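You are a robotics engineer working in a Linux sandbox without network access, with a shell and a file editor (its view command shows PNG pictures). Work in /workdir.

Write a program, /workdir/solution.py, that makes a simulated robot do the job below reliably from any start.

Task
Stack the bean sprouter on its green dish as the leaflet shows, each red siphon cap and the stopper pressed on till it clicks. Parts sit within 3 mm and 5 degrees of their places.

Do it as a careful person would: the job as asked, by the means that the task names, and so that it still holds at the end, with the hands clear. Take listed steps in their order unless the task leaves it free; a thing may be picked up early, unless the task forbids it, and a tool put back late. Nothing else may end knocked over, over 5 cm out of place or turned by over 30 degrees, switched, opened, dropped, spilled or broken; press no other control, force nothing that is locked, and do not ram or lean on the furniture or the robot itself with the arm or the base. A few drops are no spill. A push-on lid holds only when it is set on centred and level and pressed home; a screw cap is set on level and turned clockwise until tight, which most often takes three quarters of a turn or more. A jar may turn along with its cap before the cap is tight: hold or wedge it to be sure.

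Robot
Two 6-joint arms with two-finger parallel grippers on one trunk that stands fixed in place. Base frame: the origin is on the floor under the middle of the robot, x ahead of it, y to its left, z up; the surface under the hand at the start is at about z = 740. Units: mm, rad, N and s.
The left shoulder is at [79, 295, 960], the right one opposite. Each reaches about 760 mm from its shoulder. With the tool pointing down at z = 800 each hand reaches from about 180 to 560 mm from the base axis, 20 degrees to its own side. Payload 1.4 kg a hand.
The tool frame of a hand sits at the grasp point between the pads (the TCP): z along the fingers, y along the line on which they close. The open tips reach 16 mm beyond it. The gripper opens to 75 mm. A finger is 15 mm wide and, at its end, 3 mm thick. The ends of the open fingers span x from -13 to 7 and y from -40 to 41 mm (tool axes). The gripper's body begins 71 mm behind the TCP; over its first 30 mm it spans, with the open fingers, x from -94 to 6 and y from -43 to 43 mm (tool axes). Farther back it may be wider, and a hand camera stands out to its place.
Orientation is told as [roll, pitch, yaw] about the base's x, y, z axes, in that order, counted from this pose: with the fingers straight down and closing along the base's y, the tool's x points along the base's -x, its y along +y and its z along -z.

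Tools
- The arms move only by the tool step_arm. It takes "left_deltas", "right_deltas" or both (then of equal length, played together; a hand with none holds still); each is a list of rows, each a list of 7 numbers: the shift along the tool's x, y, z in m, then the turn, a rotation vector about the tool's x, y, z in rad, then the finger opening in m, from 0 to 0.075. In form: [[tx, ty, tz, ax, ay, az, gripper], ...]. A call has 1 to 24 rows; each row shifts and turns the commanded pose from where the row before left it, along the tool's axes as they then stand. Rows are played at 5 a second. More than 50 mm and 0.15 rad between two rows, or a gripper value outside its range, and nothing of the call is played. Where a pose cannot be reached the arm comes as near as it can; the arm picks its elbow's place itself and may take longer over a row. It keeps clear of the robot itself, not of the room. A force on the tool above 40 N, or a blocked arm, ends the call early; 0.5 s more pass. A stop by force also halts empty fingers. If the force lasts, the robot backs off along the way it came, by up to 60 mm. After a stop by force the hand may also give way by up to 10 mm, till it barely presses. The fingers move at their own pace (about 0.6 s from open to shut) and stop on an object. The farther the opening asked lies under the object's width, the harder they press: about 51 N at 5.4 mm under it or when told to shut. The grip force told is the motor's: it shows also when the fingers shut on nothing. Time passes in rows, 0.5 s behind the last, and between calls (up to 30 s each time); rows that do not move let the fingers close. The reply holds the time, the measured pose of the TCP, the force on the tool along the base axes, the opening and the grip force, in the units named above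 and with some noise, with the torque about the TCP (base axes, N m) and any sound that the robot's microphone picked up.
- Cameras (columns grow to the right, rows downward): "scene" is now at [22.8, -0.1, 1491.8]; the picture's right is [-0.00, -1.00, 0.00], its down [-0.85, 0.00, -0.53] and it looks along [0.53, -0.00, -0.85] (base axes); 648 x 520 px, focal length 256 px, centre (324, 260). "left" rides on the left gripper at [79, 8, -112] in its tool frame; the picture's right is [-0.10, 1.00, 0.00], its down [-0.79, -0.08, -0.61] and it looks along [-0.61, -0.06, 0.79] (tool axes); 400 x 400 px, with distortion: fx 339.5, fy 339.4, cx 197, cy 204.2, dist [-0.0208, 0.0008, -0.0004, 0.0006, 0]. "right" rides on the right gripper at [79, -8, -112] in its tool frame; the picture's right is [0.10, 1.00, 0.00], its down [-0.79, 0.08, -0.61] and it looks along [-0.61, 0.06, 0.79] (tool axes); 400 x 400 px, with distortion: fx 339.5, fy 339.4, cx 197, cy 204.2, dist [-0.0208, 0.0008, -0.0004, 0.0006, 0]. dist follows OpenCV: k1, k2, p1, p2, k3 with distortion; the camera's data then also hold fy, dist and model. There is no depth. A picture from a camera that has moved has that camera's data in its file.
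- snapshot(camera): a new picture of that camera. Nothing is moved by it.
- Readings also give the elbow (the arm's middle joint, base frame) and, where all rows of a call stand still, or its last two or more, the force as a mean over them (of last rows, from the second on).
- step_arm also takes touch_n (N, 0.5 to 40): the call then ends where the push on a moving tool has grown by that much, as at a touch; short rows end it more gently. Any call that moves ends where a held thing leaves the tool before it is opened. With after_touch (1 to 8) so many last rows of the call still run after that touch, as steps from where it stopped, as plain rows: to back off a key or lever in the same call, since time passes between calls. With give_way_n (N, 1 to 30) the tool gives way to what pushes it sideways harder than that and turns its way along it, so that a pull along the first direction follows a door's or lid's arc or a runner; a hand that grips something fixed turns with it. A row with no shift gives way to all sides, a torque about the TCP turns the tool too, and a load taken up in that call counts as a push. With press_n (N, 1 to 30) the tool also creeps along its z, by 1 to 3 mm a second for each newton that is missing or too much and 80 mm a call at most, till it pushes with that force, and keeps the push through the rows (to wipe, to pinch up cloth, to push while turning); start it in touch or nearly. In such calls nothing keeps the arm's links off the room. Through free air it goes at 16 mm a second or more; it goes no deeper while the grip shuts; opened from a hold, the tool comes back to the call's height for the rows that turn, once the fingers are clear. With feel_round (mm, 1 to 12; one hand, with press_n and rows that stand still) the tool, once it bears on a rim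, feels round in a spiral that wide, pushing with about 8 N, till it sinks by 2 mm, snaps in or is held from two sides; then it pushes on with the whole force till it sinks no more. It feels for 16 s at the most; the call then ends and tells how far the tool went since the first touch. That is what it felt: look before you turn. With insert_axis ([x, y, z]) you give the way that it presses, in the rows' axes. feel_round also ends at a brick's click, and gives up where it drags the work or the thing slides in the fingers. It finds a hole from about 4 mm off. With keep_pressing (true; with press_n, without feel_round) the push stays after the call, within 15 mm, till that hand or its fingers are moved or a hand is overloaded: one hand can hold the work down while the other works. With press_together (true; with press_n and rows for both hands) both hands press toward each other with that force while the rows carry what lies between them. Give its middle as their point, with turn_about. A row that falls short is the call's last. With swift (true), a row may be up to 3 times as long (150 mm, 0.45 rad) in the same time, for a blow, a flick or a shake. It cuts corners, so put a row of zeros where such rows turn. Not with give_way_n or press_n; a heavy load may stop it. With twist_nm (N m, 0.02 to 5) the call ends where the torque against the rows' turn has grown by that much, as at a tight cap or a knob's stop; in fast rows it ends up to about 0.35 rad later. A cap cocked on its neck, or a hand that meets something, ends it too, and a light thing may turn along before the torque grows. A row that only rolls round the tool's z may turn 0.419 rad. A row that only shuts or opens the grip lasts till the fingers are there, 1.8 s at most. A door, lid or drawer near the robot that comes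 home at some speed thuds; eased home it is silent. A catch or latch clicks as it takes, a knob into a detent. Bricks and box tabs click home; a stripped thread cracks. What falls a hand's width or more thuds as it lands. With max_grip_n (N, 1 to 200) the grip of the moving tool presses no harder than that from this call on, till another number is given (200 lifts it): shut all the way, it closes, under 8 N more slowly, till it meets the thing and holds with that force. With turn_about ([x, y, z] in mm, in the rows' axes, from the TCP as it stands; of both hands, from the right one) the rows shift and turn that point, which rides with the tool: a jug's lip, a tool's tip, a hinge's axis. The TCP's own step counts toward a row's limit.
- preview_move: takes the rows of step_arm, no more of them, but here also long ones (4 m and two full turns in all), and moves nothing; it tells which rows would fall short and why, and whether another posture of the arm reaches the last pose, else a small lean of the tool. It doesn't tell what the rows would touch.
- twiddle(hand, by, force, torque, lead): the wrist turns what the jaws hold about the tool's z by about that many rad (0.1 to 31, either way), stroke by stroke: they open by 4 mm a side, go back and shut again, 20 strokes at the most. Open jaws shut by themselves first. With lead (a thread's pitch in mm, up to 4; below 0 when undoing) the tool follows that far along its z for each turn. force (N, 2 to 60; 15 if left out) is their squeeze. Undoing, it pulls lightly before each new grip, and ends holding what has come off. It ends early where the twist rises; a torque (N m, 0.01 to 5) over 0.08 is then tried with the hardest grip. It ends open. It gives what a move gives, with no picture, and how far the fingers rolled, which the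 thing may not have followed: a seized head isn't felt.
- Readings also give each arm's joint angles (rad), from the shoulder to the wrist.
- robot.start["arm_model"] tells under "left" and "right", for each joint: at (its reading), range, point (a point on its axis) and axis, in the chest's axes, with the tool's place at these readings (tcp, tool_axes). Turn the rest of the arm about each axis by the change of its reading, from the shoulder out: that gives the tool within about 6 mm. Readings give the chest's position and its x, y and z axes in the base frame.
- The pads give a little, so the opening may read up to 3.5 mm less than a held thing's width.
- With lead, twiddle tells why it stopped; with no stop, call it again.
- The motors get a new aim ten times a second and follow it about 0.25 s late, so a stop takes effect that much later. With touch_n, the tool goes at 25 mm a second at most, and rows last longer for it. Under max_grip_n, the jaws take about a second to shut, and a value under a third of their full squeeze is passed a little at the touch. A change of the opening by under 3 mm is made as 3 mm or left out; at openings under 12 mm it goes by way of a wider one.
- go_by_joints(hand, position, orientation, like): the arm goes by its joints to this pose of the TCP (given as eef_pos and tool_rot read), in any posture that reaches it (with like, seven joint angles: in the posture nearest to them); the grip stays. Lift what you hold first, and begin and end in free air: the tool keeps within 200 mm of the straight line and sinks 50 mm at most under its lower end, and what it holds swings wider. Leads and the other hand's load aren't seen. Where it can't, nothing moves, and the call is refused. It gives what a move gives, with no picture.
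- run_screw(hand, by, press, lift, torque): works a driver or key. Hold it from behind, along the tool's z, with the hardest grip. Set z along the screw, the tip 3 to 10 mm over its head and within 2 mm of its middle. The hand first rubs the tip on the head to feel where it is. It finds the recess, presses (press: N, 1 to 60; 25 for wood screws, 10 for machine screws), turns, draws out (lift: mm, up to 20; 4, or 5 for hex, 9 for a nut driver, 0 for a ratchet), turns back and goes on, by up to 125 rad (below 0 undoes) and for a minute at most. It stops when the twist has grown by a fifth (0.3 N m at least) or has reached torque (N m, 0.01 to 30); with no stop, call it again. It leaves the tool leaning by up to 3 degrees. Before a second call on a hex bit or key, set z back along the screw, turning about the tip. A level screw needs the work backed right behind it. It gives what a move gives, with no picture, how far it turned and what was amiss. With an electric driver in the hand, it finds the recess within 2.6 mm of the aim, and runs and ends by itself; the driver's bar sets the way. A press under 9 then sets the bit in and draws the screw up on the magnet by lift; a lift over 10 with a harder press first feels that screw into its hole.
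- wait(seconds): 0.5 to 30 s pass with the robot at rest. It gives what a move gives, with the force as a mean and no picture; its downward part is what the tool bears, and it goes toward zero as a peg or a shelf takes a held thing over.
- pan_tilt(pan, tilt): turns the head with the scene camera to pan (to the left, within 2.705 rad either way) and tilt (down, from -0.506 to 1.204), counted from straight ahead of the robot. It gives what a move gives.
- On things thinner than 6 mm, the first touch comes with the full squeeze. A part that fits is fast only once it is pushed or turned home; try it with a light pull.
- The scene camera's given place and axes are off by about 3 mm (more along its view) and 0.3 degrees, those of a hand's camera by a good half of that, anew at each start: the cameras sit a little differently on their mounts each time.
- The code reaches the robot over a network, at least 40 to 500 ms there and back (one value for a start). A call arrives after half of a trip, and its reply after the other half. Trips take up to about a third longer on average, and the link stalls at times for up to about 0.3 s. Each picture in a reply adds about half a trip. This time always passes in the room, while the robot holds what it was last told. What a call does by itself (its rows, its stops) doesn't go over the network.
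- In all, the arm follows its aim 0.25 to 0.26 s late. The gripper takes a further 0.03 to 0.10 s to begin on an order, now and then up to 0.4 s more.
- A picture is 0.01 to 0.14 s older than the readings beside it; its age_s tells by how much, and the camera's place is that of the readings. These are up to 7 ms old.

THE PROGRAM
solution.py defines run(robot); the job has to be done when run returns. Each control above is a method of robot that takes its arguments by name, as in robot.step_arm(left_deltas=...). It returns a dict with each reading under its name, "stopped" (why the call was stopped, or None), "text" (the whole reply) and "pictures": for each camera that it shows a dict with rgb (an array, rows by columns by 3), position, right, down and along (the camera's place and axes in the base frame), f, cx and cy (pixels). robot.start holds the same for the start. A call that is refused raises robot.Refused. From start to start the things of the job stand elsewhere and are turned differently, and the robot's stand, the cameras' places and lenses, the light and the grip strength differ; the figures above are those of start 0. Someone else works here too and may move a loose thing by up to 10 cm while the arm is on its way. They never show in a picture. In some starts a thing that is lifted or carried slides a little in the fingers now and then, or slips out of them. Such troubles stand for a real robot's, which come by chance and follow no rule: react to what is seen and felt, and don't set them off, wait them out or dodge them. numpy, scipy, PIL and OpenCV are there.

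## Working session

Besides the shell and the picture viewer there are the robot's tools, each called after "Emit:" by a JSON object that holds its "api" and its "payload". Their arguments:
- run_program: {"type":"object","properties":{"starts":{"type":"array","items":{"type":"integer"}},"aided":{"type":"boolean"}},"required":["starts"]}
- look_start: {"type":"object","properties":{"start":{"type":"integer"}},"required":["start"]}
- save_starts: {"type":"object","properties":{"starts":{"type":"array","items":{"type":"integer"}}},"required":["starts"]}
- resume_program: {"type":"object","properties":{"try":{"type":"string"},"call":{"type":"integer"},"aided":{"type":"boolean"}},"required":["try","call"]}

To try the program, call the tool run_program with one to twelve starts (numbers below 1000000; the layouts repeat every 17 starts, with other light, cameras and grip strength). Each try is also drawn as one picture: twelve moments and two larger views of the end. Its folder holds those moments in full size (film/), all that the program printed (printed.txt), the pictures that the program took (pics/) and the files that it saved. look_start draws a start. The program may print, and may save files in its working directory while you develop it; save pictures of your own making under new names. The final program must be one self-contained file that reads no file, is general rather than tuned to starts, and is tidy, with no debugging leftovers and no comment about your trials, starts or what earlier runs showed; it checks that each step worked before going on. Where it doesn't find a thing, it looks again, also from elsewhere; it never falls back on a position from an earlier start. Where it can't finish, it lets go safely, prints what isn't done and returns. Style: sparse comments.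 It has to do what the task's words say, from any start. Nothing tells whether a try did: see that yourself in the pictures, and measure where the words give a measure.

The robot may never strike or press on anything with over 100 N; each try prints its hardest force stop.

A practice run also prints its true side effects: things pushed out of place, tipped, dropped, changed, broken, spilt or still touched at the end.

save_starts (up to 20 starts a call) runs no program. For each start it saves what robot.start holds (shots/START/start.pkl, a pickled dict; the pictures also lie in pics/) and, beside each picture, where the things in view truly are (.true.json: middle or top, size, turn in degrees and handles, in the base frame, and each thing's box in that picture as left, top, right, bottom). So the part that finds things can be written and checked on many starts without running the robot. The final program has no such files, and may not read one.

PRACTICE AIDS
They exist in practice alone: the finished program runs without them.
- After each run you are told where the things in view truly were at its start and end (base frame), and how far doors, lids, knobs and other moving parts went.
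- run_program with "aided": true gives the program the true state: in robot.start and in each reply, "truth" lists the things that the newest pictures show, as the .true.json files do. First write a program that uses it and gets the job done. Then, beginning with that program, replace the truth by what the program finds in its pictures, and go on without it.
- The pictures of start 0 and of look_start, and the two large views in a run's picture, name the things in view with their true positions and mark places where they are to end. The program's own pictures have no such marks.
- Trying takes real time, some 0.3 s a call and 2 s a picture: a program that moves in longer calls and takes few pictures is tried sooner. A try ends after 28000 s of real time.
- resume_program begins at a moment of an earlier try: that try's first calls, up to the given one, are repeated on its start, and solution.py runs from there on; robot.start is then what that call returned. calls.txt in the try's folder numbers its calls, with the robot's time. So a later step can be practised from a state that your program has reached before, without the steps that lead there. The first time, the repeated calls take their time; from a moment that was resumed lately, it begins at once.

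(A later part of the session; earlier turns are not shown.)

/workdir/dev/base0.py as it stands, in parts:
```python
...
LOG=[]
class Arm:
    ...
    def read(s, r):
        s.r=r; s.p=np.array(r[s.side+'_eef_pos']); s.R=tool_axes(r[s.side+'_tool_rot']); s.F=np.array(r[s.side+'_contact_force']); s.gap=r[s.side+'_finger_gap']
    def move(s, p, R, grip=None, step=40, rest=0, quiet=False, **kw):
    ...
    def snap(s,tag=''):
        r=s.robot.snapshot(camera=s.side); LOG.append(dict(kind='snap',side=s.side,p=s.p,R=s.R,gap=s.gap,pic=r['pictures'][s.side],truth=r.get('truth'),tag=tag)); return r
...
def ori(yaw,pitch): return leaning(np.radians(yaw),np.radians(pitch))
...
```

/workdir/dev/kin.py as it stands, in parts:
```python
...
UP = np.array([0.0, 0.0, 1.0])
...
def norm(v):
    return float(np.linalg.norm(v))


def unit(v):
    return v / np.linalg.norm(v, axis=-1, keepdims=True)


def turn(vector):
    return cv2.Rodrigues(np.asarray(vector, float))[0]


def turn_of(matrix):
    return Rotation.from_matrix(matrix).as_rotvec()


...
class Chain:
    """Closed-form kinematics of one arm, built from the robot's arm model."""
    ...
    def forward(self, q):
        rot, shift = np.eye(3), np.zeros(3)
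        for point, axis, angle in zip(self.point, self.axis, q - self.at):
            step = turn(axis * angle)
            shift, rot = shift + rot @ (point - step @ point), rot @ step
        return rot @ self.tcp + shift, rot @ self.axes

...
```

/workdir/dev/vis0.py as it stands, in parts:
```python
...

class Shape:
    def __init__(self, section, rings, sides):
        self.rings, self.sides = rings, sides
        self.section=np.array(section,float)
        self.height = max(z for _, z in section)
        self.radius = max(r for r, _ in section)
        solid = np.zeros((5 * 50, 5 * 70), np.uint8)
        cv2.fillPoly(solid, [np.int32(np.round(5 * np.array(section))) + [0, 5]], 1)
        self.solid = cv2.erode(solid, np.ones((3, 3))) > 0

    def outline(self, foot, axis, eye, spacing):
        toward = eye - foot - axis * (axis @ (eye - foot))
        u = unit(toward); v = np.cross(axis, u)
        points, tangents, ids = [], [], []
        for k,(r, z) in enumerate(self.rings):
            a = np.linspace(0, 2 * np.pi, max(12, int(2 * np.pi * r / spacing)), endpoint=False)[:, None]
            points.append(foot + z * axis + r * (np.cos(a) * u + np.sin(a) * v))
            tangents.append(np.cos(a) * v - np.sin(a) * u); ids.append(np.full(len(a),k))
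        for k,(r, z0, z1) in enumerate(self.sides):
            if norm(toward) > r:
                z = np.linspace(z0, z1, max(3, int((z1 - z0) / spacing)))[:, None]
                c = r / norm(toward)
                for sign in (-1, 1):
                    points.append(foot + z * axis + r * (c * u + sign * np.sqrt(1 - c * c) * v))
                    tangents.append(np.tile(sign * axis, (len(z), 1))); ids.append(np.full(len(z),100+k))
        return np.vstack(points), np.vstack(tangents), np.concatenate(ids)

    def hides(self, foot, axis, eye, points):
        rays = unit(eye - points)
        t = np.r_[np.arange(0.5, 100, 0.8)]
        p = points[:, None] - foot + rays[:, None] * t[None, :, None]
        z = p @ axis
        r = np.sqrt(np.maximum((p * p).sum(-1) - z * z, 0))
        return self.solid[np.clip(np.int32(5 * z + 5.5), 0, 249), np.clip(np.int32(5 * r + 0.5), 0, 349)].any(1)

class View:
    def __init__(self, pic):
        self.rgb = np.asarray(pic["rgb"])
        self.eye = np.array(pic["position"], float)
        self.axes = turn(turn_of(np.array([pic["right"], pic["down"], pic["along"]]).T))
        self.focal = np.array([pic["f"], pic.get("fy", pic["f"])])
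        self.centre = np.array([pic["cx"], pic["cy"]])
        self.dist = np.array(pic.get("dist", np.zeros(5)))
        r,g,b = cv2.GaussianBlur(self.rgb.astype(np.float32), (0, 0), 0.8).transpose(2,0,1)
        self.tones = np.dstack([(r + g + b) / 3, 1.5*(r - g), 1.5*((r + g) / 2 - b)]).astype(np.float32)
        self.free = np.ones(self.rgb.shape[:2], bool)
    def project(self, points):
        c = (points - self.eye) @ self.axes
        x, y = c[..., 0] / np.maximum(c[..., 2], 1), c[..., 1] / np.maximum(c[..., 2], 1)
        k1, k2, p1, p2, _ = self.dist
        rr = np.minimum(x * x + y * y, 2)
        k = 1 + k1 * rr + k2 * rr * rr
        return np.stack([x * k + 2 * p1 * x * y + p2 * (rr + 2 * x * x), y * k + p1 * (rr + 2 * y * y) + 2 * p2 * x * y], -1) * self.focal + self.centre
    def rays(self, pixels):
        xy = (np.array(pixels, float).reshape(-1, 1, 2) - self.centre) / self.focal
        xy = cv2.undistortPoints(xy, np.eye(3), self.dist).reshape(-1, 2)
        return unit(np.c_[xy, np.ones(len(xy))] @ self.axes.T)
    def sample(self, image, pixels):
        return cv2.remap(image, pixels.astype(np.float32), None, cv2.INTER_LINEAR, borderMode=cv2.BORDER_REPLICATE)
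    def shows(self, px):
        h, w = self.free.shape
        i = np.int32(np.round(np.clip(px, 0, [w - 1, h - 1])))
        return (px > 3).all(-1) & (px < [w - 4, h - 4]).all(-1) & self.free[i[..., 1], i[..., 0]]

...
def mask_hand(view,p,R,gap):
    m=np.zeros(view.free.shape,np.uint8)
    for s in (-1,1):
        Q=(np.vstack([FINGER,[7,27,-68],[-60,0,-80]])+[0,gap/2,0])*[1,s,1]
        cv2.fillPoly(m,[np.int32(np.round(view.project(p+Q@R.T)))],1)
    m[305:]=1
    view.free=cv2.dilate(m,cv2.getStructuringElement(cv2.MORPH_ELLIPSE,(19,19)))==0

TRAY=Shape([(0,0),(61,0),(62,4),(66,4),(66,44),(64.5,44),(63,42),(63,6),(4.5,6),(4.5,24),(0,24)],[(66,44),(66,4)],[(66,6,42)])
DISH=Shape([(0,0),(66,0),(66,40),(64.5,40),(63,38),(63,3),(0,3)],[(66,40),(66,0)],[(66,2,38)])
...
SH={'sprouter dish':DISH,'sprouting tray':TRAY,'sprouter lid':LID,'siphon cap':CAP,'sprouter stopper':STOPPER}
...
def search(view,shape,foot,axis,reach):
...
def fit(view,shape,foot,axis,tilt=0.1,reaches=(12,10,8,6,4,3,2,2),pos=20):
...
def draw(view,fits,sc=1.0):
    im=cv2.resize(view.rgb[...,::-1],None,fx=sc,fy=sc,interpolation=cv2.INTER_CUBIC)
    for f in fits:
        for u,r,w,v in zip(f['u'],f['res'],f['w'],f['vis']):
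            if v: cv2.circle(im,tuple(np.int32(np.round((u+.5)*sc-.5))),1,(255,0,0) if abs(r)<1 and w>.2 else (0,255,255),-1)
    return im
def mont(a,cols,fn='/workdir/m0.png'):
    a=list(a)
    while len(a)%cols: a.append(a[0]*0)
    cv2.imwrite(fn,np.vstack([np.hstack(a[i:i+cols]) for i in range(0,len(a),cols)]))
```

View /workdir/m0.png

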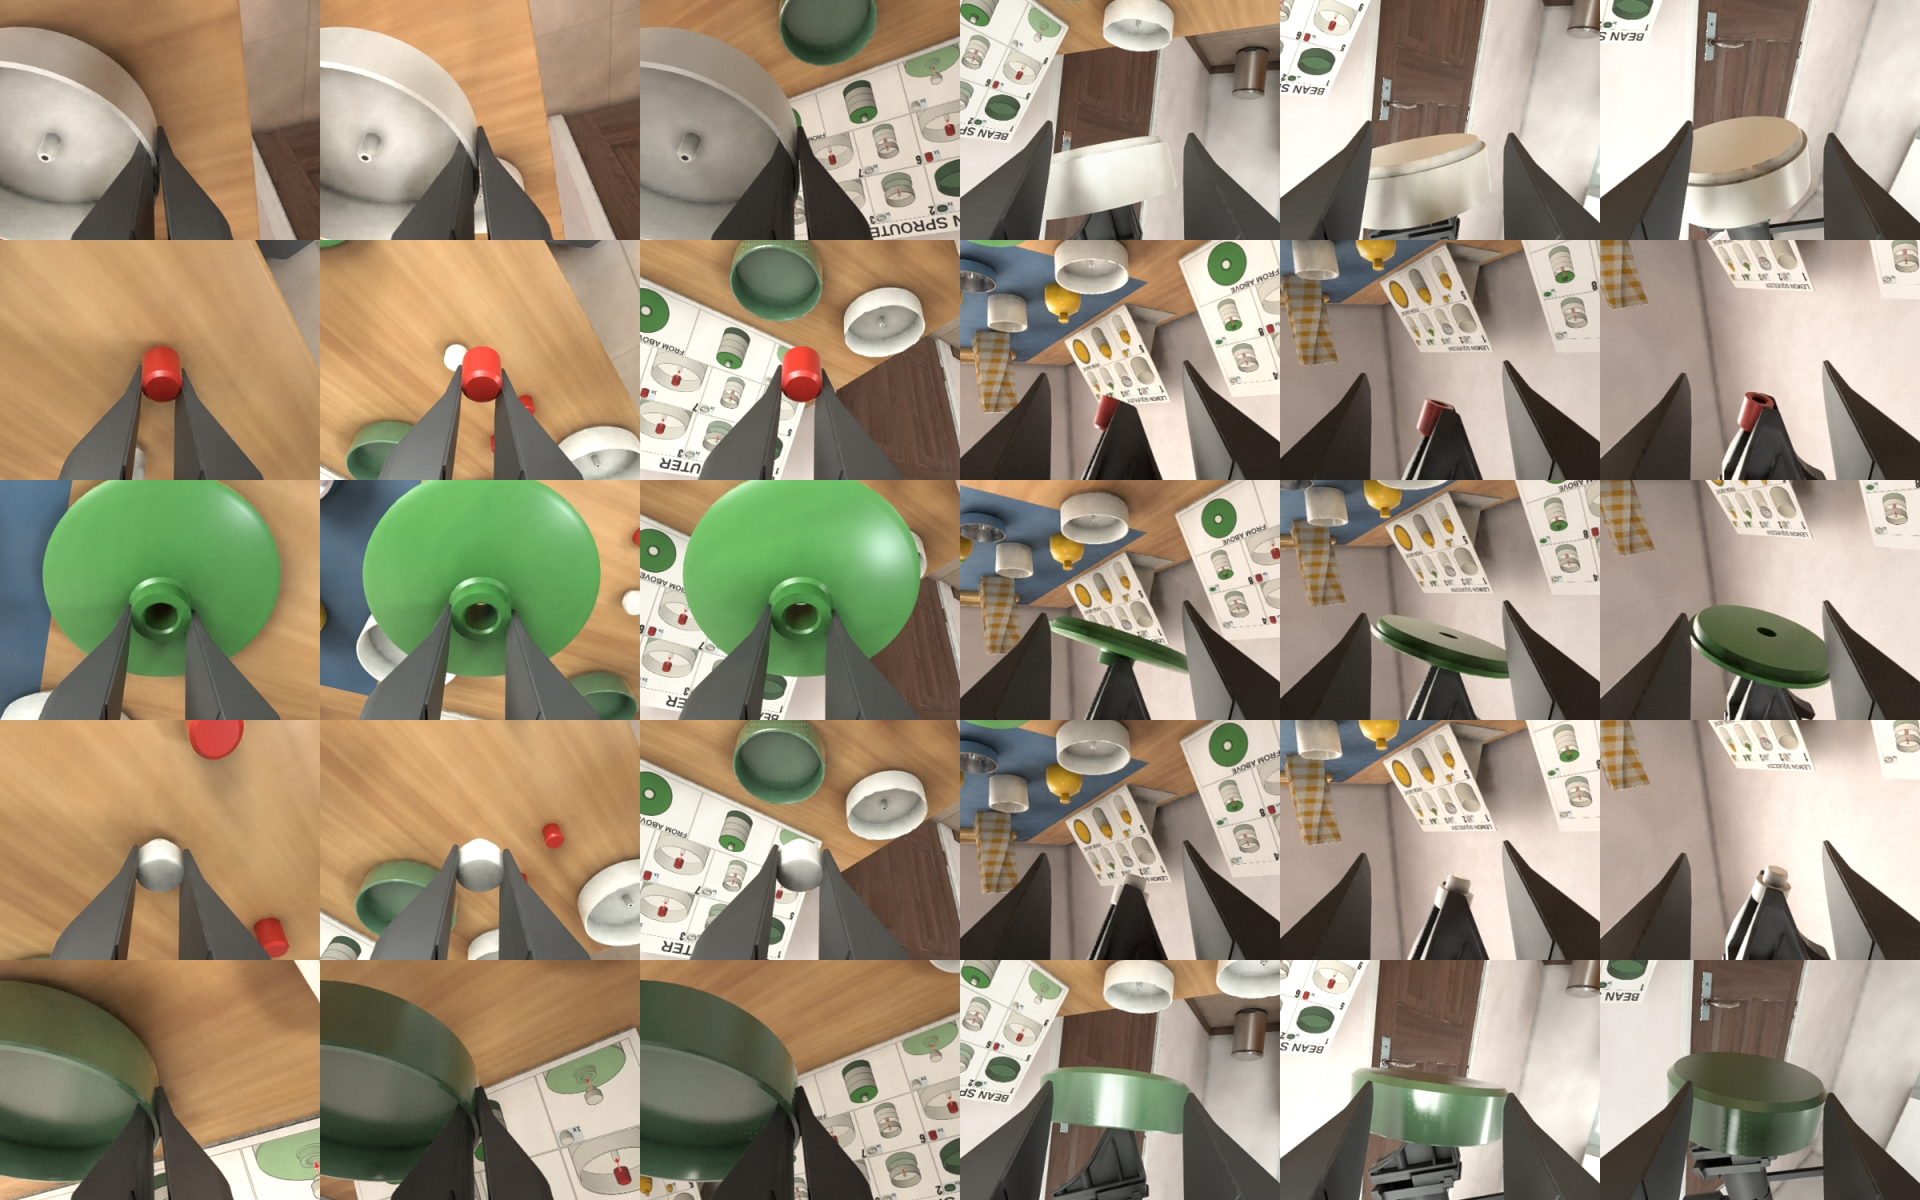

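```bash
cd /workdir/dev; python3 - <<'E'
from vis0 import *
import pickle
L=[e for e in pickle.load(open('../runs/005_start8/log.pkl','rb')) if e['kind']=='snap' and e['tag'] in('held','under')]
def c(i,x,y,r):
    im=cv2.copyMakeBorder(L[i]['pic']['rgb'][...,::-1],100,100,100,100,0); im=(255*(im/255)**.75).astype(np.uint8)
    return cv2.resize(im[100+y-r:100+y+r,100+x-r:100+x+r],(440,440),interpolation=cv2.INTER_CUBIC)[::-1,::-1]
mont([c(3,230,205,45),c(4,230,200,45),c(11,198,210,28),c(15,135,195,35),c(15,190,215,40),c(22,217,212,28),c(27,140,165,50),c(28,130,165,50)],4)
E
```

```text
(no output)
```

View /workdir/m0.png

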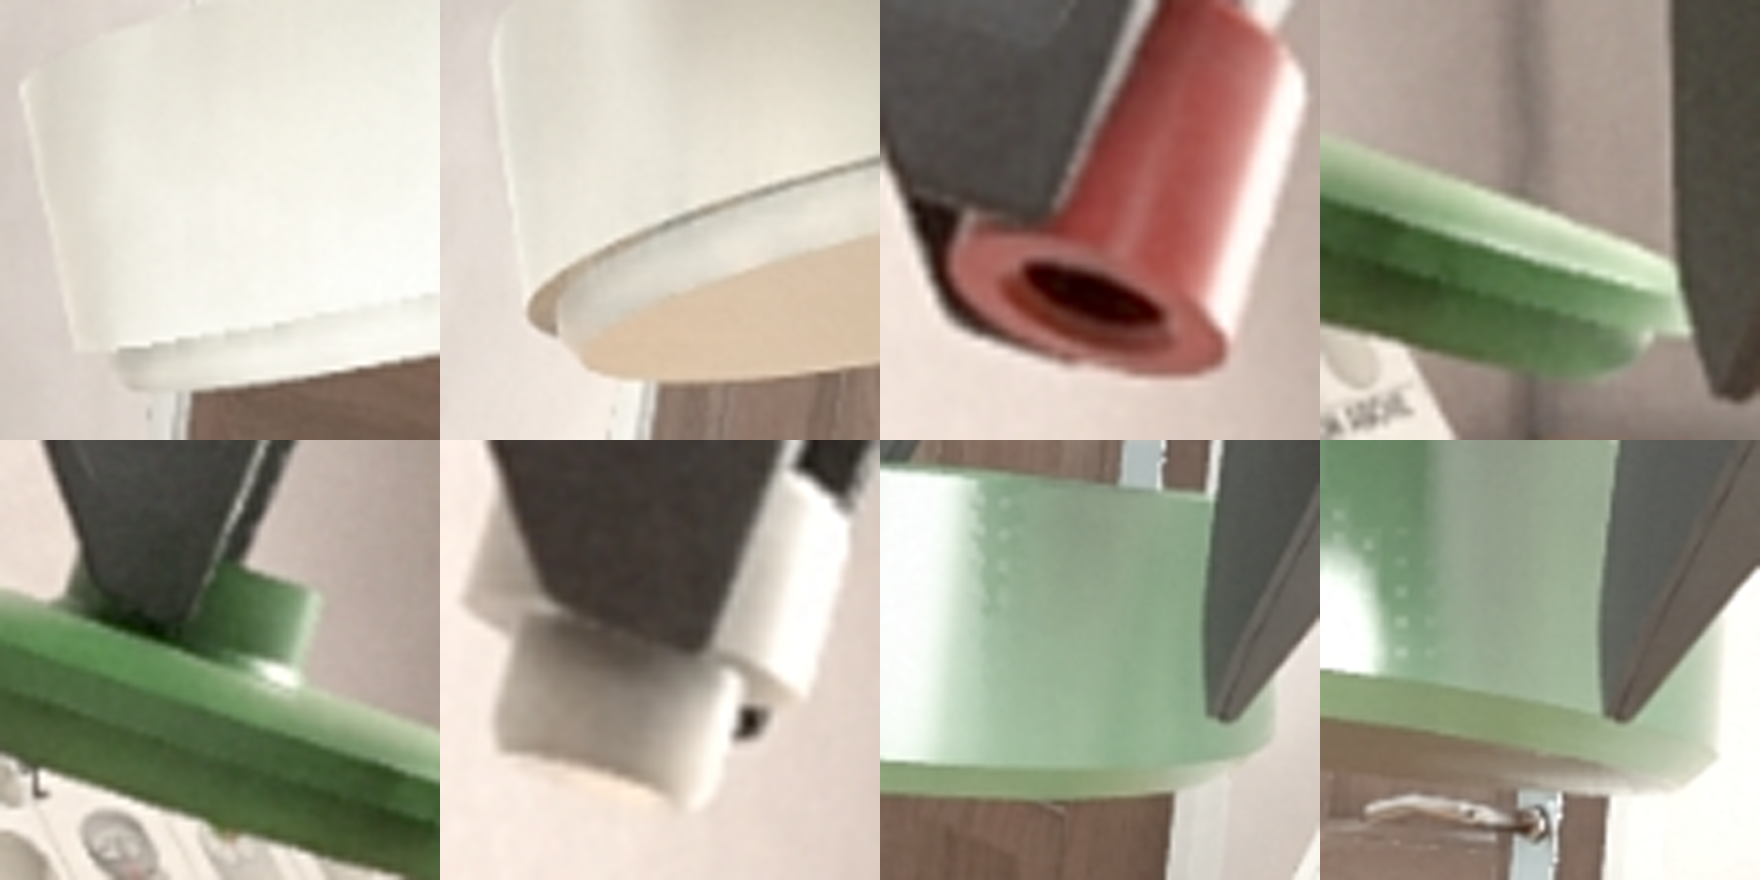

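```bash
cd /workdir/dev; cat > t7.py <<'E'
from vis0 import *
import pickle
np.set_printoptions(suppress=True, precision=3, linewidth=200)
for run in ('004_start13','005_start8','004_start9'):
  s=pickle.load(open(f'../shots/{run[9:]}/start.pkl','rb'))
  for side in ('left','right'):
    c=Chain(s,side); A=[];B=[]
    for e in pickle.load(open(f'../runs/{run}/log.pkl','rb')):
        if e['kind']!='move' or e['side']!=side or np.abs(e['qm']-e['qc']).max()>.1: continue
        q=e['qm']; p,R=c.forward(q); J=[]
        for i in range(6):
            p2,R2=c.forward(q+np.eye(6)[i]*1e-5); J.append(np.r_[(p2-p)/1000,turn_of(R2@R.T)]/1e-5)
        B.append(np.array(J)@np.r_[e['r'][side+'_contact_force'],e['r'][side+'_ft_torque']]); A.append(e['qm']-e['qc'])
    A=np.array(A);B=np.array(B)
    print(run,side,'K',np.array([np.polyfit(A[:,i],B[:,i],1)[0] for i in range(6)]),'corr',np.array([np.corrcoef(A[:,i],B[:,i])[0,1] for i in range(6)]),'sd tau',B.std(0))
E
python3 t7.py
```

```text
004_start13 left K [ 10.971 -17.986  66.961 -44.5     6.681   1.508] corr [ 0.247 -0.287  0.474 -0.34   0.206  0.138] sd tau [0.205 0.552 1.415 0.918 0.104 0.056]
004_start13 right K [ 41.177 -48.999  44.75    9.847 -24.059   9.968] corr [ 0.428 -0.421  0.253  0.074 -0.6    0.415] sd tau [0.359 0.709 1.763 1.324 0.147 0.084]
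005_start8 left K [ 20.909  20.348  56.062 -37.845   4.075   7.503] corr [ 0.354  0.197  0.625 -0.466  0.223  0.568] sd tau [0.274 1.161 1.552 1.167 0.144 0.085]
005_start8 right K [  3.671   4.232  42.012 -34.811   7.527   2.651] corr [ 0.105  0.054  0.472 -0.368  0.356  0.205] sd tau [0.208 0.738 1.249 0.809 0.109 0.064]
004_start9 left K [ 16.724 -34.8    84.033 -26.818  -9.265  -0.442] corr [ 0.324 -0.379  0.476 -0.215 -0.439 -0.026] sd tau [0.207 0.695 1.769 1.213 0.098 0.054]
004_start9 right K [ 18.739 -22.679  60.486 -20.362  -2.424  -0.745] corr [ 0.258 -0.427  0.479 -0.195 -0.066 -0.065] sd tau [0.259 0.573 1.538 1.003 0.132 0.068]
```

```bash
cd /workdir/dev; python3 - <<'E'
s=open('vis0.py').read()
i=s.index('class Shape'); j=s.index('class View')
new='''class Shape:
    """A solid of revolution, given by its section (radius, height) and the corners that show as lines."""

    def __init__(self, section, creases=()):
        self.section = np.array(section, float)
        self.creases = creases
        self.radius, self.height = self.section.max(0)
        run = np.roll(self.section, -1, 0) - self.section
        self.normals = unit(run[:, ::-1] * [1, -1])
        solid = np.zeros((250, 350), np.uint8)
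        cv2.fillPoly(solid, [np.int32(np.round(5 * self.section)) + [0, 5]], 1)
        self.solid = cv2.erode(solid, np.ones((3, 3))) > 0

    def outline(self, foot, axis, eye, spacing):
        """Points and tangents of the contours that an eye would see, hidden ones included."""
        rise = axis @ (eye - foot)
        away = norm(eye - foot - rise * axis)
        u = (eye - foot - rise * axis) / away
        frame = np.array([u, np.cross(axis, u), axis])
        points, tangents, ids = [], [], []
        for k, (r, z) in enumerate(self.section):
            before, after = self.normals[k - 1], self.normals[k]
            if r == 0:
                continue
            a = np.linspace(0, 2 * np.pi, max(16, int(2 * np.pi * r / spacing)), endpoint=False)
            sight = np.c_[away * np.cos(a) - r, np.full(len(a), rise - z)]
            faces = (sight @ before > 0).astype(int) + (sight @ after > 0)
            convex = before[0] * after[1] > before[1] * after[0]
            a = a[(faces == 1) & convex | (faces == 2) & (k in self.creases)]
            points.append(np.c_[r * np.cos(a), r * np.sin(a), np.full(len(a), z)])
            tangents.append(np.c_[-np.sin(a), np.cos(a), np.zeros(len(a))]); ids.append(np.full(len(a),k))
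            r2, z2 = self.section[(k + 1) % len(self.section)]
            if r2 == r and z2 - z > 5 and away > r:
                heights = np.arange(z + 0.5, z2, spacing)[:, None]
                for side in (-1, 1):
                    points.append([r * r / away, side * r * np.sqrt(1 - (r / away) ** 2), 0] + heights * UP)
                    tangents.append(0 * heights + UP); ids.append(np.full(len(heights),100+k))
        return foot + np.vstack(points) @ frame, np.vstack(tangents) @ frame, np.concatenate(ids)

    def hides(self, foot, axis, eye, points):
        rays, start = unit(eye - points), points - foot
        t = np.arange(0.4, 110, 0.8)
        z = (start @ axis)[:, None] + (rays @ axis)[:, None] * t
        rr = (start * start).sum(1)[:, None] + 2 * (start * rays).sum(1)[:, None] * t + t * t - z * z
        rows, columns = np.int32(5 * z + 5.5), np.int32(5 * np.sqrt(np.maximum(rr, 0)) + 0.5)
        return self.solid[np.clip(rows, 0, 249), np.minimum(columns, 349)].any(1)

'''
s=s[:i]+new+s[j:]
i=s.index('TRAY=Shape'); j=s.index('SH={')
s=s[:i]+'''
def mk_tray(zb,ri,zp,rh): return Shape([(0,0),(59,0),(61.5,3),(61.5,zb),(66,zb),(66,44),(ri,44),(ri-1.5,42),(ri-1.5,9),(5,9),(5,zp-2),(3.5,zp),(rh,zp),(rh,9),(0,9)],(12,))
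def mk_dish(zb,ri,rb): return Shape([(0,0),(rb,0),(66,zb),(66,40),(ri,40),(ri-1.5,38),(ri-1.5,4),(0,4)],(3,))
def mk_lid(zb,zt,rk,rh,zh,rc): return Shape([(rh,0),(59,0),(61.5,3),(61.5,zb),(66,zb),(66,zt),(rk+2,14),(rk,16),(rk,26),(rc,26),(rh,zh)],(10,))
def mk_cap(r,zc,rt,h): return Shape([(0,0),(r,0),(r,zc),(rt,h),(0,h)],(3,))
def mk_stopper(rs,zb,zc,rt): return Shape([(0,0),(rs-1.5,0),(rs,1.5),(rs,zb),(13,zb),(13,zc),(rt,24),(0,24)],())
PAR={'sprouting tray':(mk_tray,[6,64,27,1.7]),'sprouter dish':(mk_dish,[4,64,62]),'sprouter lid':(mk_lid,[6,9,16,9,24.5,10.5]),'siphon cap':(mk_cap,[10.2,20.5,8,23]),'sprouter stopper':(mk_stopper,[8.5,10,22.5,11.5])}
TRAY,DISH,LID,CAP,STOPPER=[f(*p) for f,p in PAR.values()]
'''+s[j:]
open('vis0.py','w').write(s)
E
cat > t8.py <<'E'
from vis0 import *
import pickle,time,sys
from scipy.optimize import minimize
np.set_printoptions(suppress=True, precision=2, linewidth=200)
D={n:[] for n in SH}
for run in ('004_start9','004_start13','005_start8'):
    for e in pickle.load(open(f'../runs/{run}/log.pkl','rb')):
        if e['kind']!='snap' or e['tag'] not in SH: continue
        v=View(e['pic']); mask_hand(v,e['p'],e['R'],e['gap'])
        ts=[t for t in e['truth'] if t['name']==e['tag']]
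        if not ts: continue
        t=min(ts,key=lambda t:norm(np.array(t['centre'])-e['p']))
        foot=np.array([*t['centre'][:2],740.]); sh=SH[e['tag']]
        if norm(v.project(foot+20*UP)-[200,170])>160: continue
        f=fit(v,sh,*search(v,sh,foot,UP,40),tilt=.1 if sh.radius>30 else .03,reaches=(12,10,8,6,4,3,2,2) if sh.radius>30 else (5,4,3,2,2))
        D[e['tag']].append([run,e,v,f,foot])
for n,(mk,p) in PAR.items():
    p=np.array(p,float)
    def cost(p):
        sh=mk(*p); c=0
        for d in D[n]:
            f=fit(d[2],sh,d[3]['foot'],d[3]['axis'],tilt=.1,reaches=(2.5,2.5)); ok=f['vis']
            c+=np.mean(1-f['w'][ok]/(1+(f['res'][ok]/.6)**2))
        return c/len(D[n])
    for h in (.8,.5,.3,.25):
        for i in range(len(p)):
            if n=='siphon cap' and i==3: continue
            e=np.eye(len(p))[i]*h; a,b,c=cost(p-e),cost(p),cost(p+e)
            p=p+e*(np.clip(.5*(a-c)/(a-2*b+c),-1,1) if a-2*b+c>0 else np.sign(a-c))
        for d in D[n]: d[3]=fit(d[2],mk(*p),d[3]['foot'],d[3]['axis'],reaches=(6,4,3,2,2))
        print(n,p,cost(p))
    for run,e,v,f,foot in D[n]:
        E=turn(np.cross(f['axis'],UP)); tcp=foot+E@(e['p']-f['foot'])
        print('  ',run[4:],e['side'],'pitch %3d'%np.degrees(np.arcsin(-e['R'][2,0])),'tilt',np.degrees(e['R'].T@turn_of(E)),'tcp err',tcp-e['p'],'q%.2f'%f['q'])
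pickle.dump({n:[(d[1],d[3]) for d in D[n]] for n in D},open('fits.pkl','wb'))
E
time python3 t8.py
```

```text
sprouting tray [ 6.8  64.04 26.2   1.81] 0.26938248535402687
sprouting tray [ 6.54 64.1  25.7   1.79] 0.2638344681175268
sprouting tray [ 6.58 64.09 25.4   1.49] 0.25995588628929983
sprouting tray [ 6.55 64.08 25.15  1.67] 0.25480714708372504
   start9 left pitch   0 tilt [-1.61 -0.5   0.  ] tcp err [0.83 2.19 4.15] q0.91
   start9 left pitch  14 tilt [-1.44 -0.16  0.37] tcp err [-1.02  2.92  3.08] q0.92
   start9 left pitch -14 tilt [-1.76 -0.74 -0.46] tcp err [3.83 1.55 1.65] q0.96
   start9 left pitch   0 tilt [-1.73 -0.19 -0.02] tcp err [1.71 1.7  2.9 ] q0.90
   start9 left pitch  19 tilt [-1.43 -0.22  0.51] tcp err [0.15 2.21 2.85] q0.85
   start9 left pitch  37 tilt [-0.89 -0.04  0.69] tcp err [-0.89  2.36  2.52] q0.89
   start13 left pitch   0 tilt [-1.61  0.05  0.01] tcp err [-1.17  0.04  0.67] q0.97
   start13 left pitch  14 tilt [-1.57  0.11  0.41] tcp err [-2.24  0.58 -0.79] q0.93
   start13 left pitch -14 tilt [-1.58 -0.21 -0.41] tcp err [ 1.47 -0.31 -0.22] q0.98
   start13 left pitch   0 tilt [-1.71  0.24 -0.01] tcp err [-0.35  0.39 -0.15] q0.94
   start13 left pitch  19 tilt [-1.45  0.33  0.51] tcp err [-1.04  1.25 -0.62] q0.88
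   start13 left pitch  37 tilt [-1.04  0.13  0.8 ] tcp err [-2.14  0.41 -1.67] q0.86
   start8 left pitch   5 tilt [ 0.62  0.05 -0.06] tcp err [-1.87  3.2   2.62] q0.94
   start8 left pitch   4 tilt [ 0.66  0.01 -0.06] tcp err [-1.74  2.78  2.08] q0.92
   start8 left pitch   4 tilt [ 0.77 -0.05 -0.07] tcp err [0.54 1.47 2.54] q0.87
   start8 left pitch   5 tilt [ 0.67  3.31 -0.01] tcp err [1.3  1.76 3.48] q0.75
   start8 left pitch   4 tilt [-0.55  1.76  0.07] tcp err [0.4  2.34 4.97] q0.88
sprouter dish [ 4.8  63.67 62.8 ] 0.42010219618397676
sprouter dish [ 5.3  63.17 62.3 ] 0.4042398232709126
sprouter dish [ 5.6  62.87 62.07] 0.39299460474318293
sprouter dish [ 5.85 62.88 61.94] 0.38899004555501515
   start9 left pitch   0 tilt [-1.9  -0.09  0.01] tcp err [ 3.42 -0.92  1.95] q0.95
   start9 left pitch  14 tilt [-1.87  0.2   0.48] tcp err [2.66 1.32 1.48] q0.89
   start9 left pitch   0 tilt [-2.27 -0.18  0.  ] tcp err [ 3.01 -0.82  0.34] q0.94
   start9 left pitch  19 tilt [-2.    0.55  0.72] tcp err [ 2.91 -0.26  0.5 ] q0.92
   start9 left pitch  37 tilt [-1.29  0.52  0.98] tcp err [ 0.57  0.64 -0.08] q0.77
   start13 left pitch   0 tilt [-2.01  0.28  0.01] tcp err [ 0.57 -1.57 -1.6 ] q0.97
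   start13 left pitch  14 tilt [-1.86  0.46  0.48] tcp err [-0.02 -0.62 -2.48] q0.90
   start13 left pitch  19 tilt [-1.88  0.86  0.68] tcp err [ 0.25 -1.04 -2.19] q0.91
   start13 left pitch  37 tilt [-1.31  0.69  1.01] tcp err [-0.26 -0.36 -3.08] q0.78
   start8 left pitch  20 tilt [ 0.87  0.77 -0.32] tcp err [-0.89  5.52 -1.46] q0.89
   start8 left pitch  20 tilt [ 0.95  0.88 -0.34] tcp err [-1.05  5.45 -1.9 ] q0.91
   start8 left pitch  20 tilt [ 1.15  0.6  -0.41] tcp err [-0.56  4.38 -0.69] q0.86
   start8 left pitch  21 tilt [ 1.1   0.5  -0.41] tcp err [-0.55  3.38 -1.72] q0.76
   start8 left pitch  20 tilt [ 0.49  0.93 -0.16] tcp err [-0.69  4.12  0.26] q0.74
sprouter lid [ 6.8   9.8  15.95  8.73 23.86 11.11] 0.2824124908925002
sprouter lid [ 6.77  9.93 15.98  8.94 23.81 10.96] 0.2663516266226121
sprouter lid [ 6.74 10.06 16.07  9.   23.9  10.86] 0.2630091621768812
sprouter lid [ 6.99 10.31 16.15  9.04 24.   10.61] 0.2546902861237709
   start9 right pitch   0 tilt [-0.34  1.86  0.  ] tcp err [-1.18 -3.13  3.52] q0.97
   start9 right pitch  14 tilt [-0.09  2.79  0.02] tcp err [-1.45 -4.02 -0.28] q0.87
   start9 right pitch -14 tilt [-1.06  1.83 -0.28] tcp err [ 4.79 -5.34  4.99] q1.00
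   start9 right pitch   0 tilt [-0.71  2.54 -0.01] tcp err [ 1.77 -6.47  3.05] q0.97
   start9 right pitch  19 tilt [ 0.05  2.65 -0.01] tcp err [-0.47 -6.15 -2.09] q0.86
   start9 right pitch  37 tilt [ 0.59  3.1  -0.45] tcp err [ 0.47 -5.32 -7.18] q0.95
   start13 right pitch   0 tilt [ 2.9  -1.03 -0.01] tcp err [-1.71  3.61  6.64] q0.96
   start13 right pitch  14 tilt [ 2.9  -0.62 -0.77] tcp err [-1.94  0.69  6.87] q0.88
   start13 right pitch -14 tilt [ 1.76 -1.28  0.47] tcp err [3.18 0.31 2.27] q0.97
   start13 right pitch   0 tilt [ 2.45 -0.88  0.02] tcp err [ 0.94 -0.76  4.45] q0.97
   start13 right pitch  19 tilt [ 3.05 -0.88 -1.1 ] tcp err [-1.28 -2.07  5.93] q0.91
   start13 right pitch  37 tilt [ 2.81 -0.49 -2.14] tcp err [-2.49 -2.89  6.59] q0.88
   start8 right pitch   5 tilt [-0.68 -1.95  0.07] tcp err [-2.17 -0.16  5.34] q0.96
   start8 right pitch   2 tilt [-0.77 -2.02  0.06] tcp err [-2.09 -0.34  4.9 ] q0.97
   start8 right pitch   2 tilt [-0.75 -2.02  0.05] tcp err [-1.82 -0.79  4.62] q0.95
   start8 right pitch   3 tilt [-0.74 -1.97  0.05] tcp err [-1.54 -0.6   4.19] q0.94
   start8 right pitch   3 tilt [-0.79 -2.05  0.07] tcp err [-0.79 -0.9   4.43] q0.95
siphon cap [10.08 19.95  8.17 23.  ] 0.31399171647934637
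siphon cap [10.07 20.36  8.21 23.  ] 0.3120300119495663
siphon cap [10.06 20.06  8.21 23.  ] 0.31028982225030194
siphon cap [10.05 20.31  8.2  23.  ] 0.30966928814893724
   start9 right pitch   0 tilt [-1.21  0.79  0.01] tcp err [  1.54 -11.28   0.77] q0.77
   start9 right pitch  14 tilt [-0.31  1.54  0.08] tcp err [  1.99 -10.66  -3.92] q0.87
   start9 right pitch  20 tilt [-0.19  0.82  0.07] tcp err [  1.92 -10.43  -4.21] q0.96
   start9 right pitch  37 tilt [ 0.72  1.96 -0.56] tcp err [ 3.29 -8.4  -8.91] q0.98
   start13 left pitch   0 tilt [-5.21  8.    0.02] tcp err [ 11.36 -17.71  -6.29] q0.85
   start13 left pitch  14 tilt [-2.86 -1.69  0.75] tcp err [ 1.37  4.56 -5.42] q0.97
   start13 left pitch -14 tilt [-2.42 -2.03 -0.63] tcp err [ 2.92  2.08 -4.57] q0.87
   start13 left pitch   0 tilt [-2.33 -1.43 -0.02] tcp err [ 2.7   2.97 -5.2 ] q0.91
   start13 left pitch  19 tilt [-2.44 -1.02  0.87] tcp err [ 2.11  3.57 -4.29] q0.98
   start13 left pitch  37 tilt [-1.72 -1.23  1.32] tcp err [ 3.07  4.39 -4.19] q0.98
   start8 right pitch   5 tilt [-0.7  -3.52  0.06] tcp err [-1.17 -0.94  1.05] q0.88
   start8 right pitch   1 tilt [-0.85 -3.7   0.09] tcp err [-0.56 -1.31  1.05] q0.92
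   start8 right pitch   1 tilt [-0.76 -3.68  0.08] tcp err [ 0.17 -0.91  0.89] q0.94
   start8 right pitch   2 tilt [-0.43 -3.47  0.07] tcp err [ 1.46 -0.11  0.94] q0.92
   start8 right pitch   2 tilt [-1.93 -3.64  0.13] tcp err [ 1.69 -0.36  0.67] q0.98
sprouter stopper [ 8.58  9.77 22.55 11.34] 0.1696681677323318
sprouter stopper [ 8.65  9.81 22.64 11.84] 0.16964930799031958
sprouter stopper [ 8.52  9.89 22.77 11.86] 0.1649865352050564
sprouter stopper [ 8.5   9.94 22.73 11.87] 0.16596715270537402
   start9 right pitch   0 tilt [0.33 3.94 0.  ] tcp err [ 4.62 -5.5   3.53] q1.00
   start9 right pitch  14 tilt [ 0.34  3.63 -0.11] tcp err [  3.24 -10.15  -0.82] q0.98
   start9 right pitch -14 tilt [-0.58  2.39 -0.14] tcp err [ 8.66 -9.4   2.47] q1.00
   start9 right pitch   0 tilt [ 0.55  5.84 -0.01] tcp err [ 7.85 -9.49  0.26] q1.00
   start9 right pitch  19 tilt [ 0.92  4.71 -0.34] tcp err [  6.18 -11.48  -3.52] q0.97
   start9 right pitch  37 tilt [ 0.86  2.64 -0.67] tcp err [  5.42 -11.2   -7.95] q0.99
   start13 right pitch  15 tilt [ 2.32  1.08 -0.65] tcp err [-0.95  4.78  3.15] q0.96
   start13 right pitch  37 tilt [ 3.17 -0.6  -2.45] tcp err [-4.69  2.05  1.99] q0.98
   start8 right pitch   5 tilt [-0.16  0.6   0.01] tcp err [3.08 1.42 1.65] q1.00
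   start8 right pitch   4 tilt [ 0.14 -0.09 -0.01] tcp err [1.99 0.52 1.62] q1.00
   start8 right pitch   4 tilt [ 0.39 -2.75 -0.02] tcp err [-0.48 -0.83  1.64] q1.00
   start8 right pitch   4 tilt [ 0.29  1.06 -0.03] tcp err [ 1.32 -0.02  1.27] q0.96
   start8 right pitch   4 tilt [-2.3   2.11  0.17] tcp err [ 1.5  -0.2   0.34] q0.93
real	0m35.191s
user	0m33.690s
sys	0m1.624s
```

```bash
cd /workdir/dev; python3 - <<'E'
from vis0 import *
import pickle
D=pickle.load(open('fits.pkl','rb'))
def c(n,i,x,y,r):
    e,f=D[n][i]; sc=220/r; im=draw(View(e['pic']),[f],sc); im=cv2.copyMakeBorder(im,500,500,500,500,0)
    X,Y=int(x*sc)+500,int(y*sc)+500
    return im[Y-220:Y+220,X-220:X+220][::-1,::-1]
mont([c('sprouting tray',5,180,65,35),c('sprouting tray',3,187,125,35),c('sprouting tray',1,130,100,55),c('sprouter lid',4,210,135,55),c('sprouter dish',1,130,100,55),c('sprouter dish',1,200,80,40),c('sprouter dish',3,60,100,55),c('sprouter lid',1,130,120,45)],4)
E
```

```text
(no output)
```

View /workdir/m0.png

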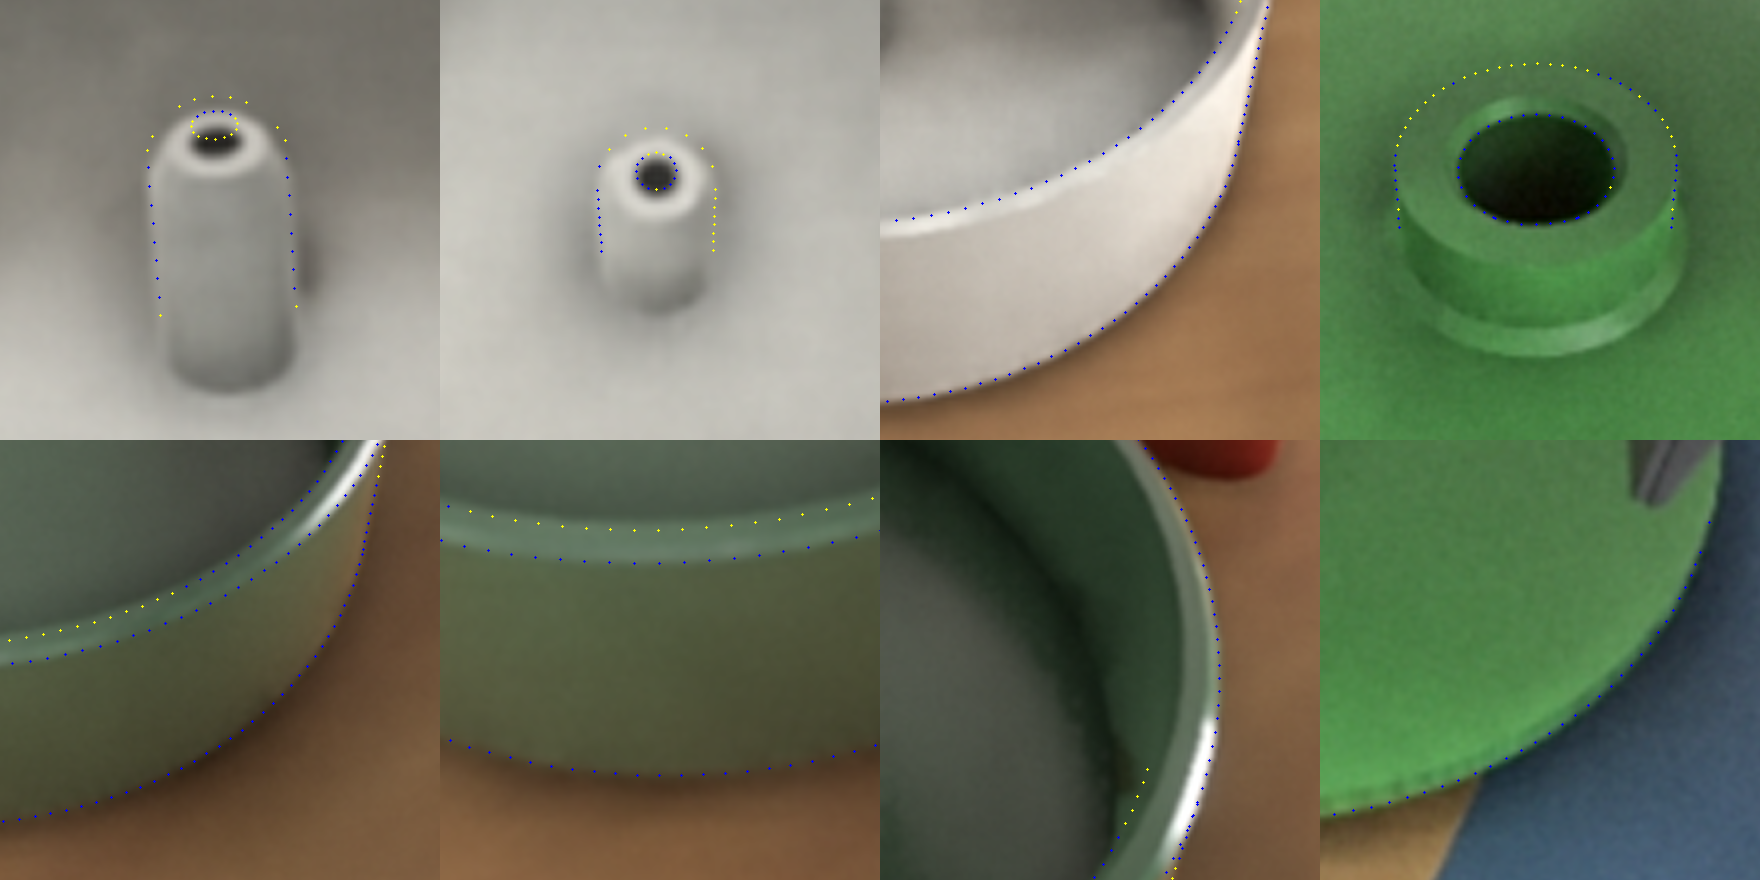

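```bash
cd /workdir/dev; python3 - <<'E'
s=open('vis0.py').read()
i=s.index("PAR={"); j=s.index("TRAY,DISH,LID")
s=s[:i]+"PAR={'sprouting tray':(mk_tray,[6.7,64.1,24,1.7]),'sprouter dish':(mk_dish,[6,62.6,62]),'sprouter lid':(mk_lid,[7,10.3,16.1,9,24,10.7]),'siphon cap':(mk_cap,[10.05,20.4,8.2,23]),'sprouter stopper':(mk_stopper,[8.5,10,22.8,11.9])}\n"+s[j:]
open('vis0.py','w').write(s)
E
cat > e4.py <<'E'
def see(A,name,foot,axis,reach=40,v=None):
    if v is None:
        r=A.snap(name); v=View(r['pictures'][A.side]); mask_hand(v,A.p,A.R,A.gap); A.v=v; A.truth=r['truth']
    sh=SH[name]
    f=fit(v,sh,*search(v,sh,foot,axis,reach),tilt=.1 if sh.radius>30 else .003,reaches=(12,10,8,6,4,3,2,2) if sh.radius>30 else (5,4,3,2,2))
    LOG[-1].setdefault('fits',[]).append((name,f)); return f['foot'],f['axis']
def main(robot):
    L=Arm(robot,'left'); Rr=Arm(robot,'right')
    Rr.move([260,-400,1000],ori(-25,10))
    A=L; c=np.array([524,246,740.]); R=ori(-7,12)
    A.move(c+[0,0,130],R); A.move(c+[-10,0,75],R); c,ax=see(A,'sprouting tray',c,UP)
    for i in range(4): A.move(A.cp,A.cR,rest=8)
    for d in np.eye(3):
        for s in [1]*5+[-1]*8+[1]*3:
            A.move(A.cp+1.5*s*d,R,quiet=True); c,ax=see(A,'sprouting tray',c,ax,8); print(A.cp,A.p,c,np.degrees(ax[:2]))
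    tray,tax=c,ax
    A.move(A.cp+[0,0,60],R)
    c=np.array([411,123,740.]); R=ori(-27,10); R=turn(np.cross(UP,ax))@R
    A.move(c+[0,0,110],R); A.move(c+[0,0,60],R,grip=45); c,ax=see(A,'siphon cap',c,ax)
    g=c+ax*22+R[:,0]*2
    A.move(g,R,step=10); A.move(A.cp+g-A.p,R); A.move(A.cp,R,grip=0,rest=2); c,ax=see(A,'siphon cap',c,ax,15)
    hp,ha=A.R.T@(c-A.p),A.R.T@ax; print('in hand',hp,ha)
    A.move(A.cp+[0,0,90],R)
    R=turn(np.cross(UP,tax))@ori(-7,10)
    A.move(tray+[0,0,110],R); A.move(tray+tax*40-R@hp,R,step=15)
    for h in (38,38,38,32,27):
        tray,tax=see(A,'sprouting tray',tray,tax,10); c,ax=see(A,'siphon cap',A.p+A.R@hp,A.R@ha,5,A.v)
        hp=A.R.T@(c-A.p)
        print('off',c-tray-tax*(tax@(c-tray)),tax@(c-tray),[(t['centre'],t['tilt']) for t in A.truth if norm(np.array(t['centre'])-c)<50])
        A.move(A.cp+tray+tax*h-c,R)
    for i in range(22):
        r=A.move(A.cp-2*UP,R,rest=1); A.snap('press'); print('    ',A.p,[(t['centre'],t['tilt'],t['foot_top_z']) for t in LOG[-1]['truth'] if norm(np.array(t['centre'])-c)<50])
        if 'click' in r['text']: print(r['text'],r.keys()); break
    A.move(A.cp-2*UP,R,rest=1)
    A.move(A.p,R); A.move(A.cp,R,grip=45); A.move(A.cp+[0,0,60],R); A.snap('end')
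E
(cat kin.py; tail -n +2 vis0.py; cat base0.py e4.py) > ../solution.py
```

```text
(no output)
```

Emit:
{"api": "run_program", "payload": {"starts": [8], "aided": true}}

```text
start 8: the program ran to its end; ended at 145 s after 174 calls; force stops 0; side effects: none; picture: runs/006_start8/film.png
truly, at the start (base frame, mm): sprouter dish middle [547.0, 52.0, 760.0], turned -67.0 degrees; sprouting tray middle [302.0, 242.0, 762.0], turned -5.0 degrees; sprouting tray middle [524.0, 246.0, 762.0], turned 26.0 degrees; sprouting tray middle [523.0, -254.0, 762.0], turned 92.0 degrees; sprouter lid middle [344.0, -228.0, 753.0], turned 73.0 degrees; siphon cap middle [300.0, -63.0, 751.0], turned -117.0 degrees; siphon cap middle [411.0, 123.0, 751.0], turned 31.0 degrees; siphon cap middle [341.0, 86.0, 751.0], turned 129.0 degrees; sprouter stopper middle [361.0, -23.0, 752.0], turned 164.0 degrees; squeezer strainer middle [340.0, -400.0, 754.0], turned -90.0 degrees; squeezer cover middle [530.0, -410.0, 777.0], turned -90.0 degrees; lemon cone middle [310.0, -510.0, 765.0], turned -90.0 degrees
truly, at the end (base frame, mm): sprouter dish middle [547.0, 52.0, 760.0], turned -67.0 degrees; sprouting tray middle [302.0, 242.0, 762.0], turned -5.0 degrees; sprouting tray middle [524.0, 245.0, 762.0], turned 26.0 degrees; sprouting tray middle [523.0, -254.0, 762.0], turned 92.0 degrees; sprouter lid middle [344.0, -228.0, 753.0], turned 73.0 degrees; siphon cap middle [300.0, -63.0, 751.0], turned -117.0 degrees; siphon cap middle [427.0, 30.0, 751.0], turned 18.0 degrees; siphon cap middle [341.0, 86.0, 751.0], turned 129.0 degrees; sprouter stopper middle [361.0, -23.0, 752.0], turned 164.0 degrees; squeezer strainer middle [340.0,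 -400.0, 754.0], turned -90.0 degrees; lemon cone middle [310.0, -510.0, 765.0], turned -90.0 degrees; squeezer jug middle [430.0, -520.0, 774.0], turned -90.0 degrees; lime cone middle [310.0, -600.0, 757.0], turned -90.0 degrees; bean sprouter leaflet middle [776.0, 19.0, 873.0], turned -92.0 degrees; squeezer cover middle [530.0, -410.0, 777.0], turned -90.0 degrees
 err [1.13 1.   5.43] dq [ -0.26 -12.72   1.85   3.54   6.09   0.91] F [ 0.8 -1.1  1.6] gap 0.0 []
     [538.6 259.8 764.3] [([524.0, 246.0, 762.0], 0, [740.0, 784.0])]
left cmd [537.47 258.8  756.87] err [1.13 1.   7.33] dq [ -0.93 -16.06   0.25   8.53   3.96   0.25] F [ 1.6 -1.4  3.2] gap 0.0 []
     [538.6 259.8 764.2] [([524.0, 246.0, 762.0], 0, [740.0, 784.0])]
left cmd [537.47 258.8  754.87] err [1.13 1.   9.13] dq [ -0.93 -19.31  -1.07  13.09   3.96   0.25] F [ 0.7 -0.8  3.3] gap 0.0 []
     [538.6 259.8 764. ] [([524.0, 246.0, 762.0], 0, [740.0, 784.0])]
left cmd [537.47 258.8  752.87] err [ 1.13  1.   11.03] dq [ -0.93 -22.77  -2.4   17.89   3.96   0.25] F [ 0.8 -0.3  4.4] gap 0.0 []
     [538.6 259.8 763.9] [([524.0, 246.0, 762.0], 0, [740.0, 784.0])]
left cmd [537.47 258.8  750.87] err [ 1.13  1.   12.93] dq [ -0.93 -26.27  -3.66  22.64   3.96   0.25] F [ 0.8 -0.6  4.5] gap 0.0 []
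     [538.6 259.8 763.8] [([524.0, 246.0, 762.0], 0, [740.0, 784.0])]
left cmd [537.47 258.8  748.87] err [ 0.93  1.2  14.73] dq [ -1.3  -30.59  -2.88  26.19   3.9   -0.11] F [-0.4  0.1  5.5] gap 0.0 []
     [538.4 260.  763.6] [([524.0, 246.0, 762.0], 0, [740.0, 784.0])]
left cmd [537.47 258.8  746.87] err [ 0.93  1.2  16.43] dq [ -1.3  -33.82  -3.81  30.35   3.9   -0.11] F [-4.   0.2  7.4] gap 0.0 []
     [538.4 260.  763.3] [([524.0, 246.0, 762.0], 0, [740.0, 784.0])]
left cmd [537.47 258.8  744.87] err [ 1.03  1.2  18.43] dq [ -1.32 -37.18  -5.78  35.67   3.89  -0.13] F [-1.4  0.   6.3] gap 0.0 []
     [538.5 260.  763.3] [([524.0, 246.0, 762.0], 0, [740.0, 784.0])]
left cmd [537.47 258.8  742.87] err [ 1.03  1.1  20.33] dq [ -1.14 -42.92  -2.64  36.28   3.86   0.06] F [ 1.4 -0.1  7.6] gap 0.0 []
     [538.5 259.9 763.2] [([524.0, 246.0, 762.0], 0, [740.0, 784.0])]
left cmd [537.47 258.8  740.87] err [ 1.23  1.5  22.23] dq [ -1.98 -45.91  -4.9   41.52   3.7   -0.77] F [-0.6 -0.2  8.4] gap 0.0 []
     [538.7 260.3 763.1] [([524.0, 246.0, 762.0], 0, [740.0, 784.0])]
left cmd [537.47 258.8  738.87] err [ 1.23  1.3  24.33] dq [ -1.58 -49.91  -6.04  46.66   3.78  -0.38] F [-2.5  0.   8.6] gap 0.0 []
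left cmd [538.7 260.1 763.2] err [-1.1  2.3  3.2] dq [ -3.72 -12.56  10.97   0.31   1.29  -4.49] F [ 2.7  0.1 -1.8] gap 0.0 []
left cmd [538.7 260.1 763.2] err [-1.   2.6  2.9] dq [ -3.72 -11.75  10.69  -0.28   3.65  -2.53] F [-2.8 -0.4  0.9] gap 44.9 []
left cmd [538.7 260.1 823.2] err [-0.7  0.7 -4.6] dq [ 0.25  9.09  1.74 -4.16  4.11 -1.63] F [-8.1  1.6 -0.7] gap 44.9 []
```

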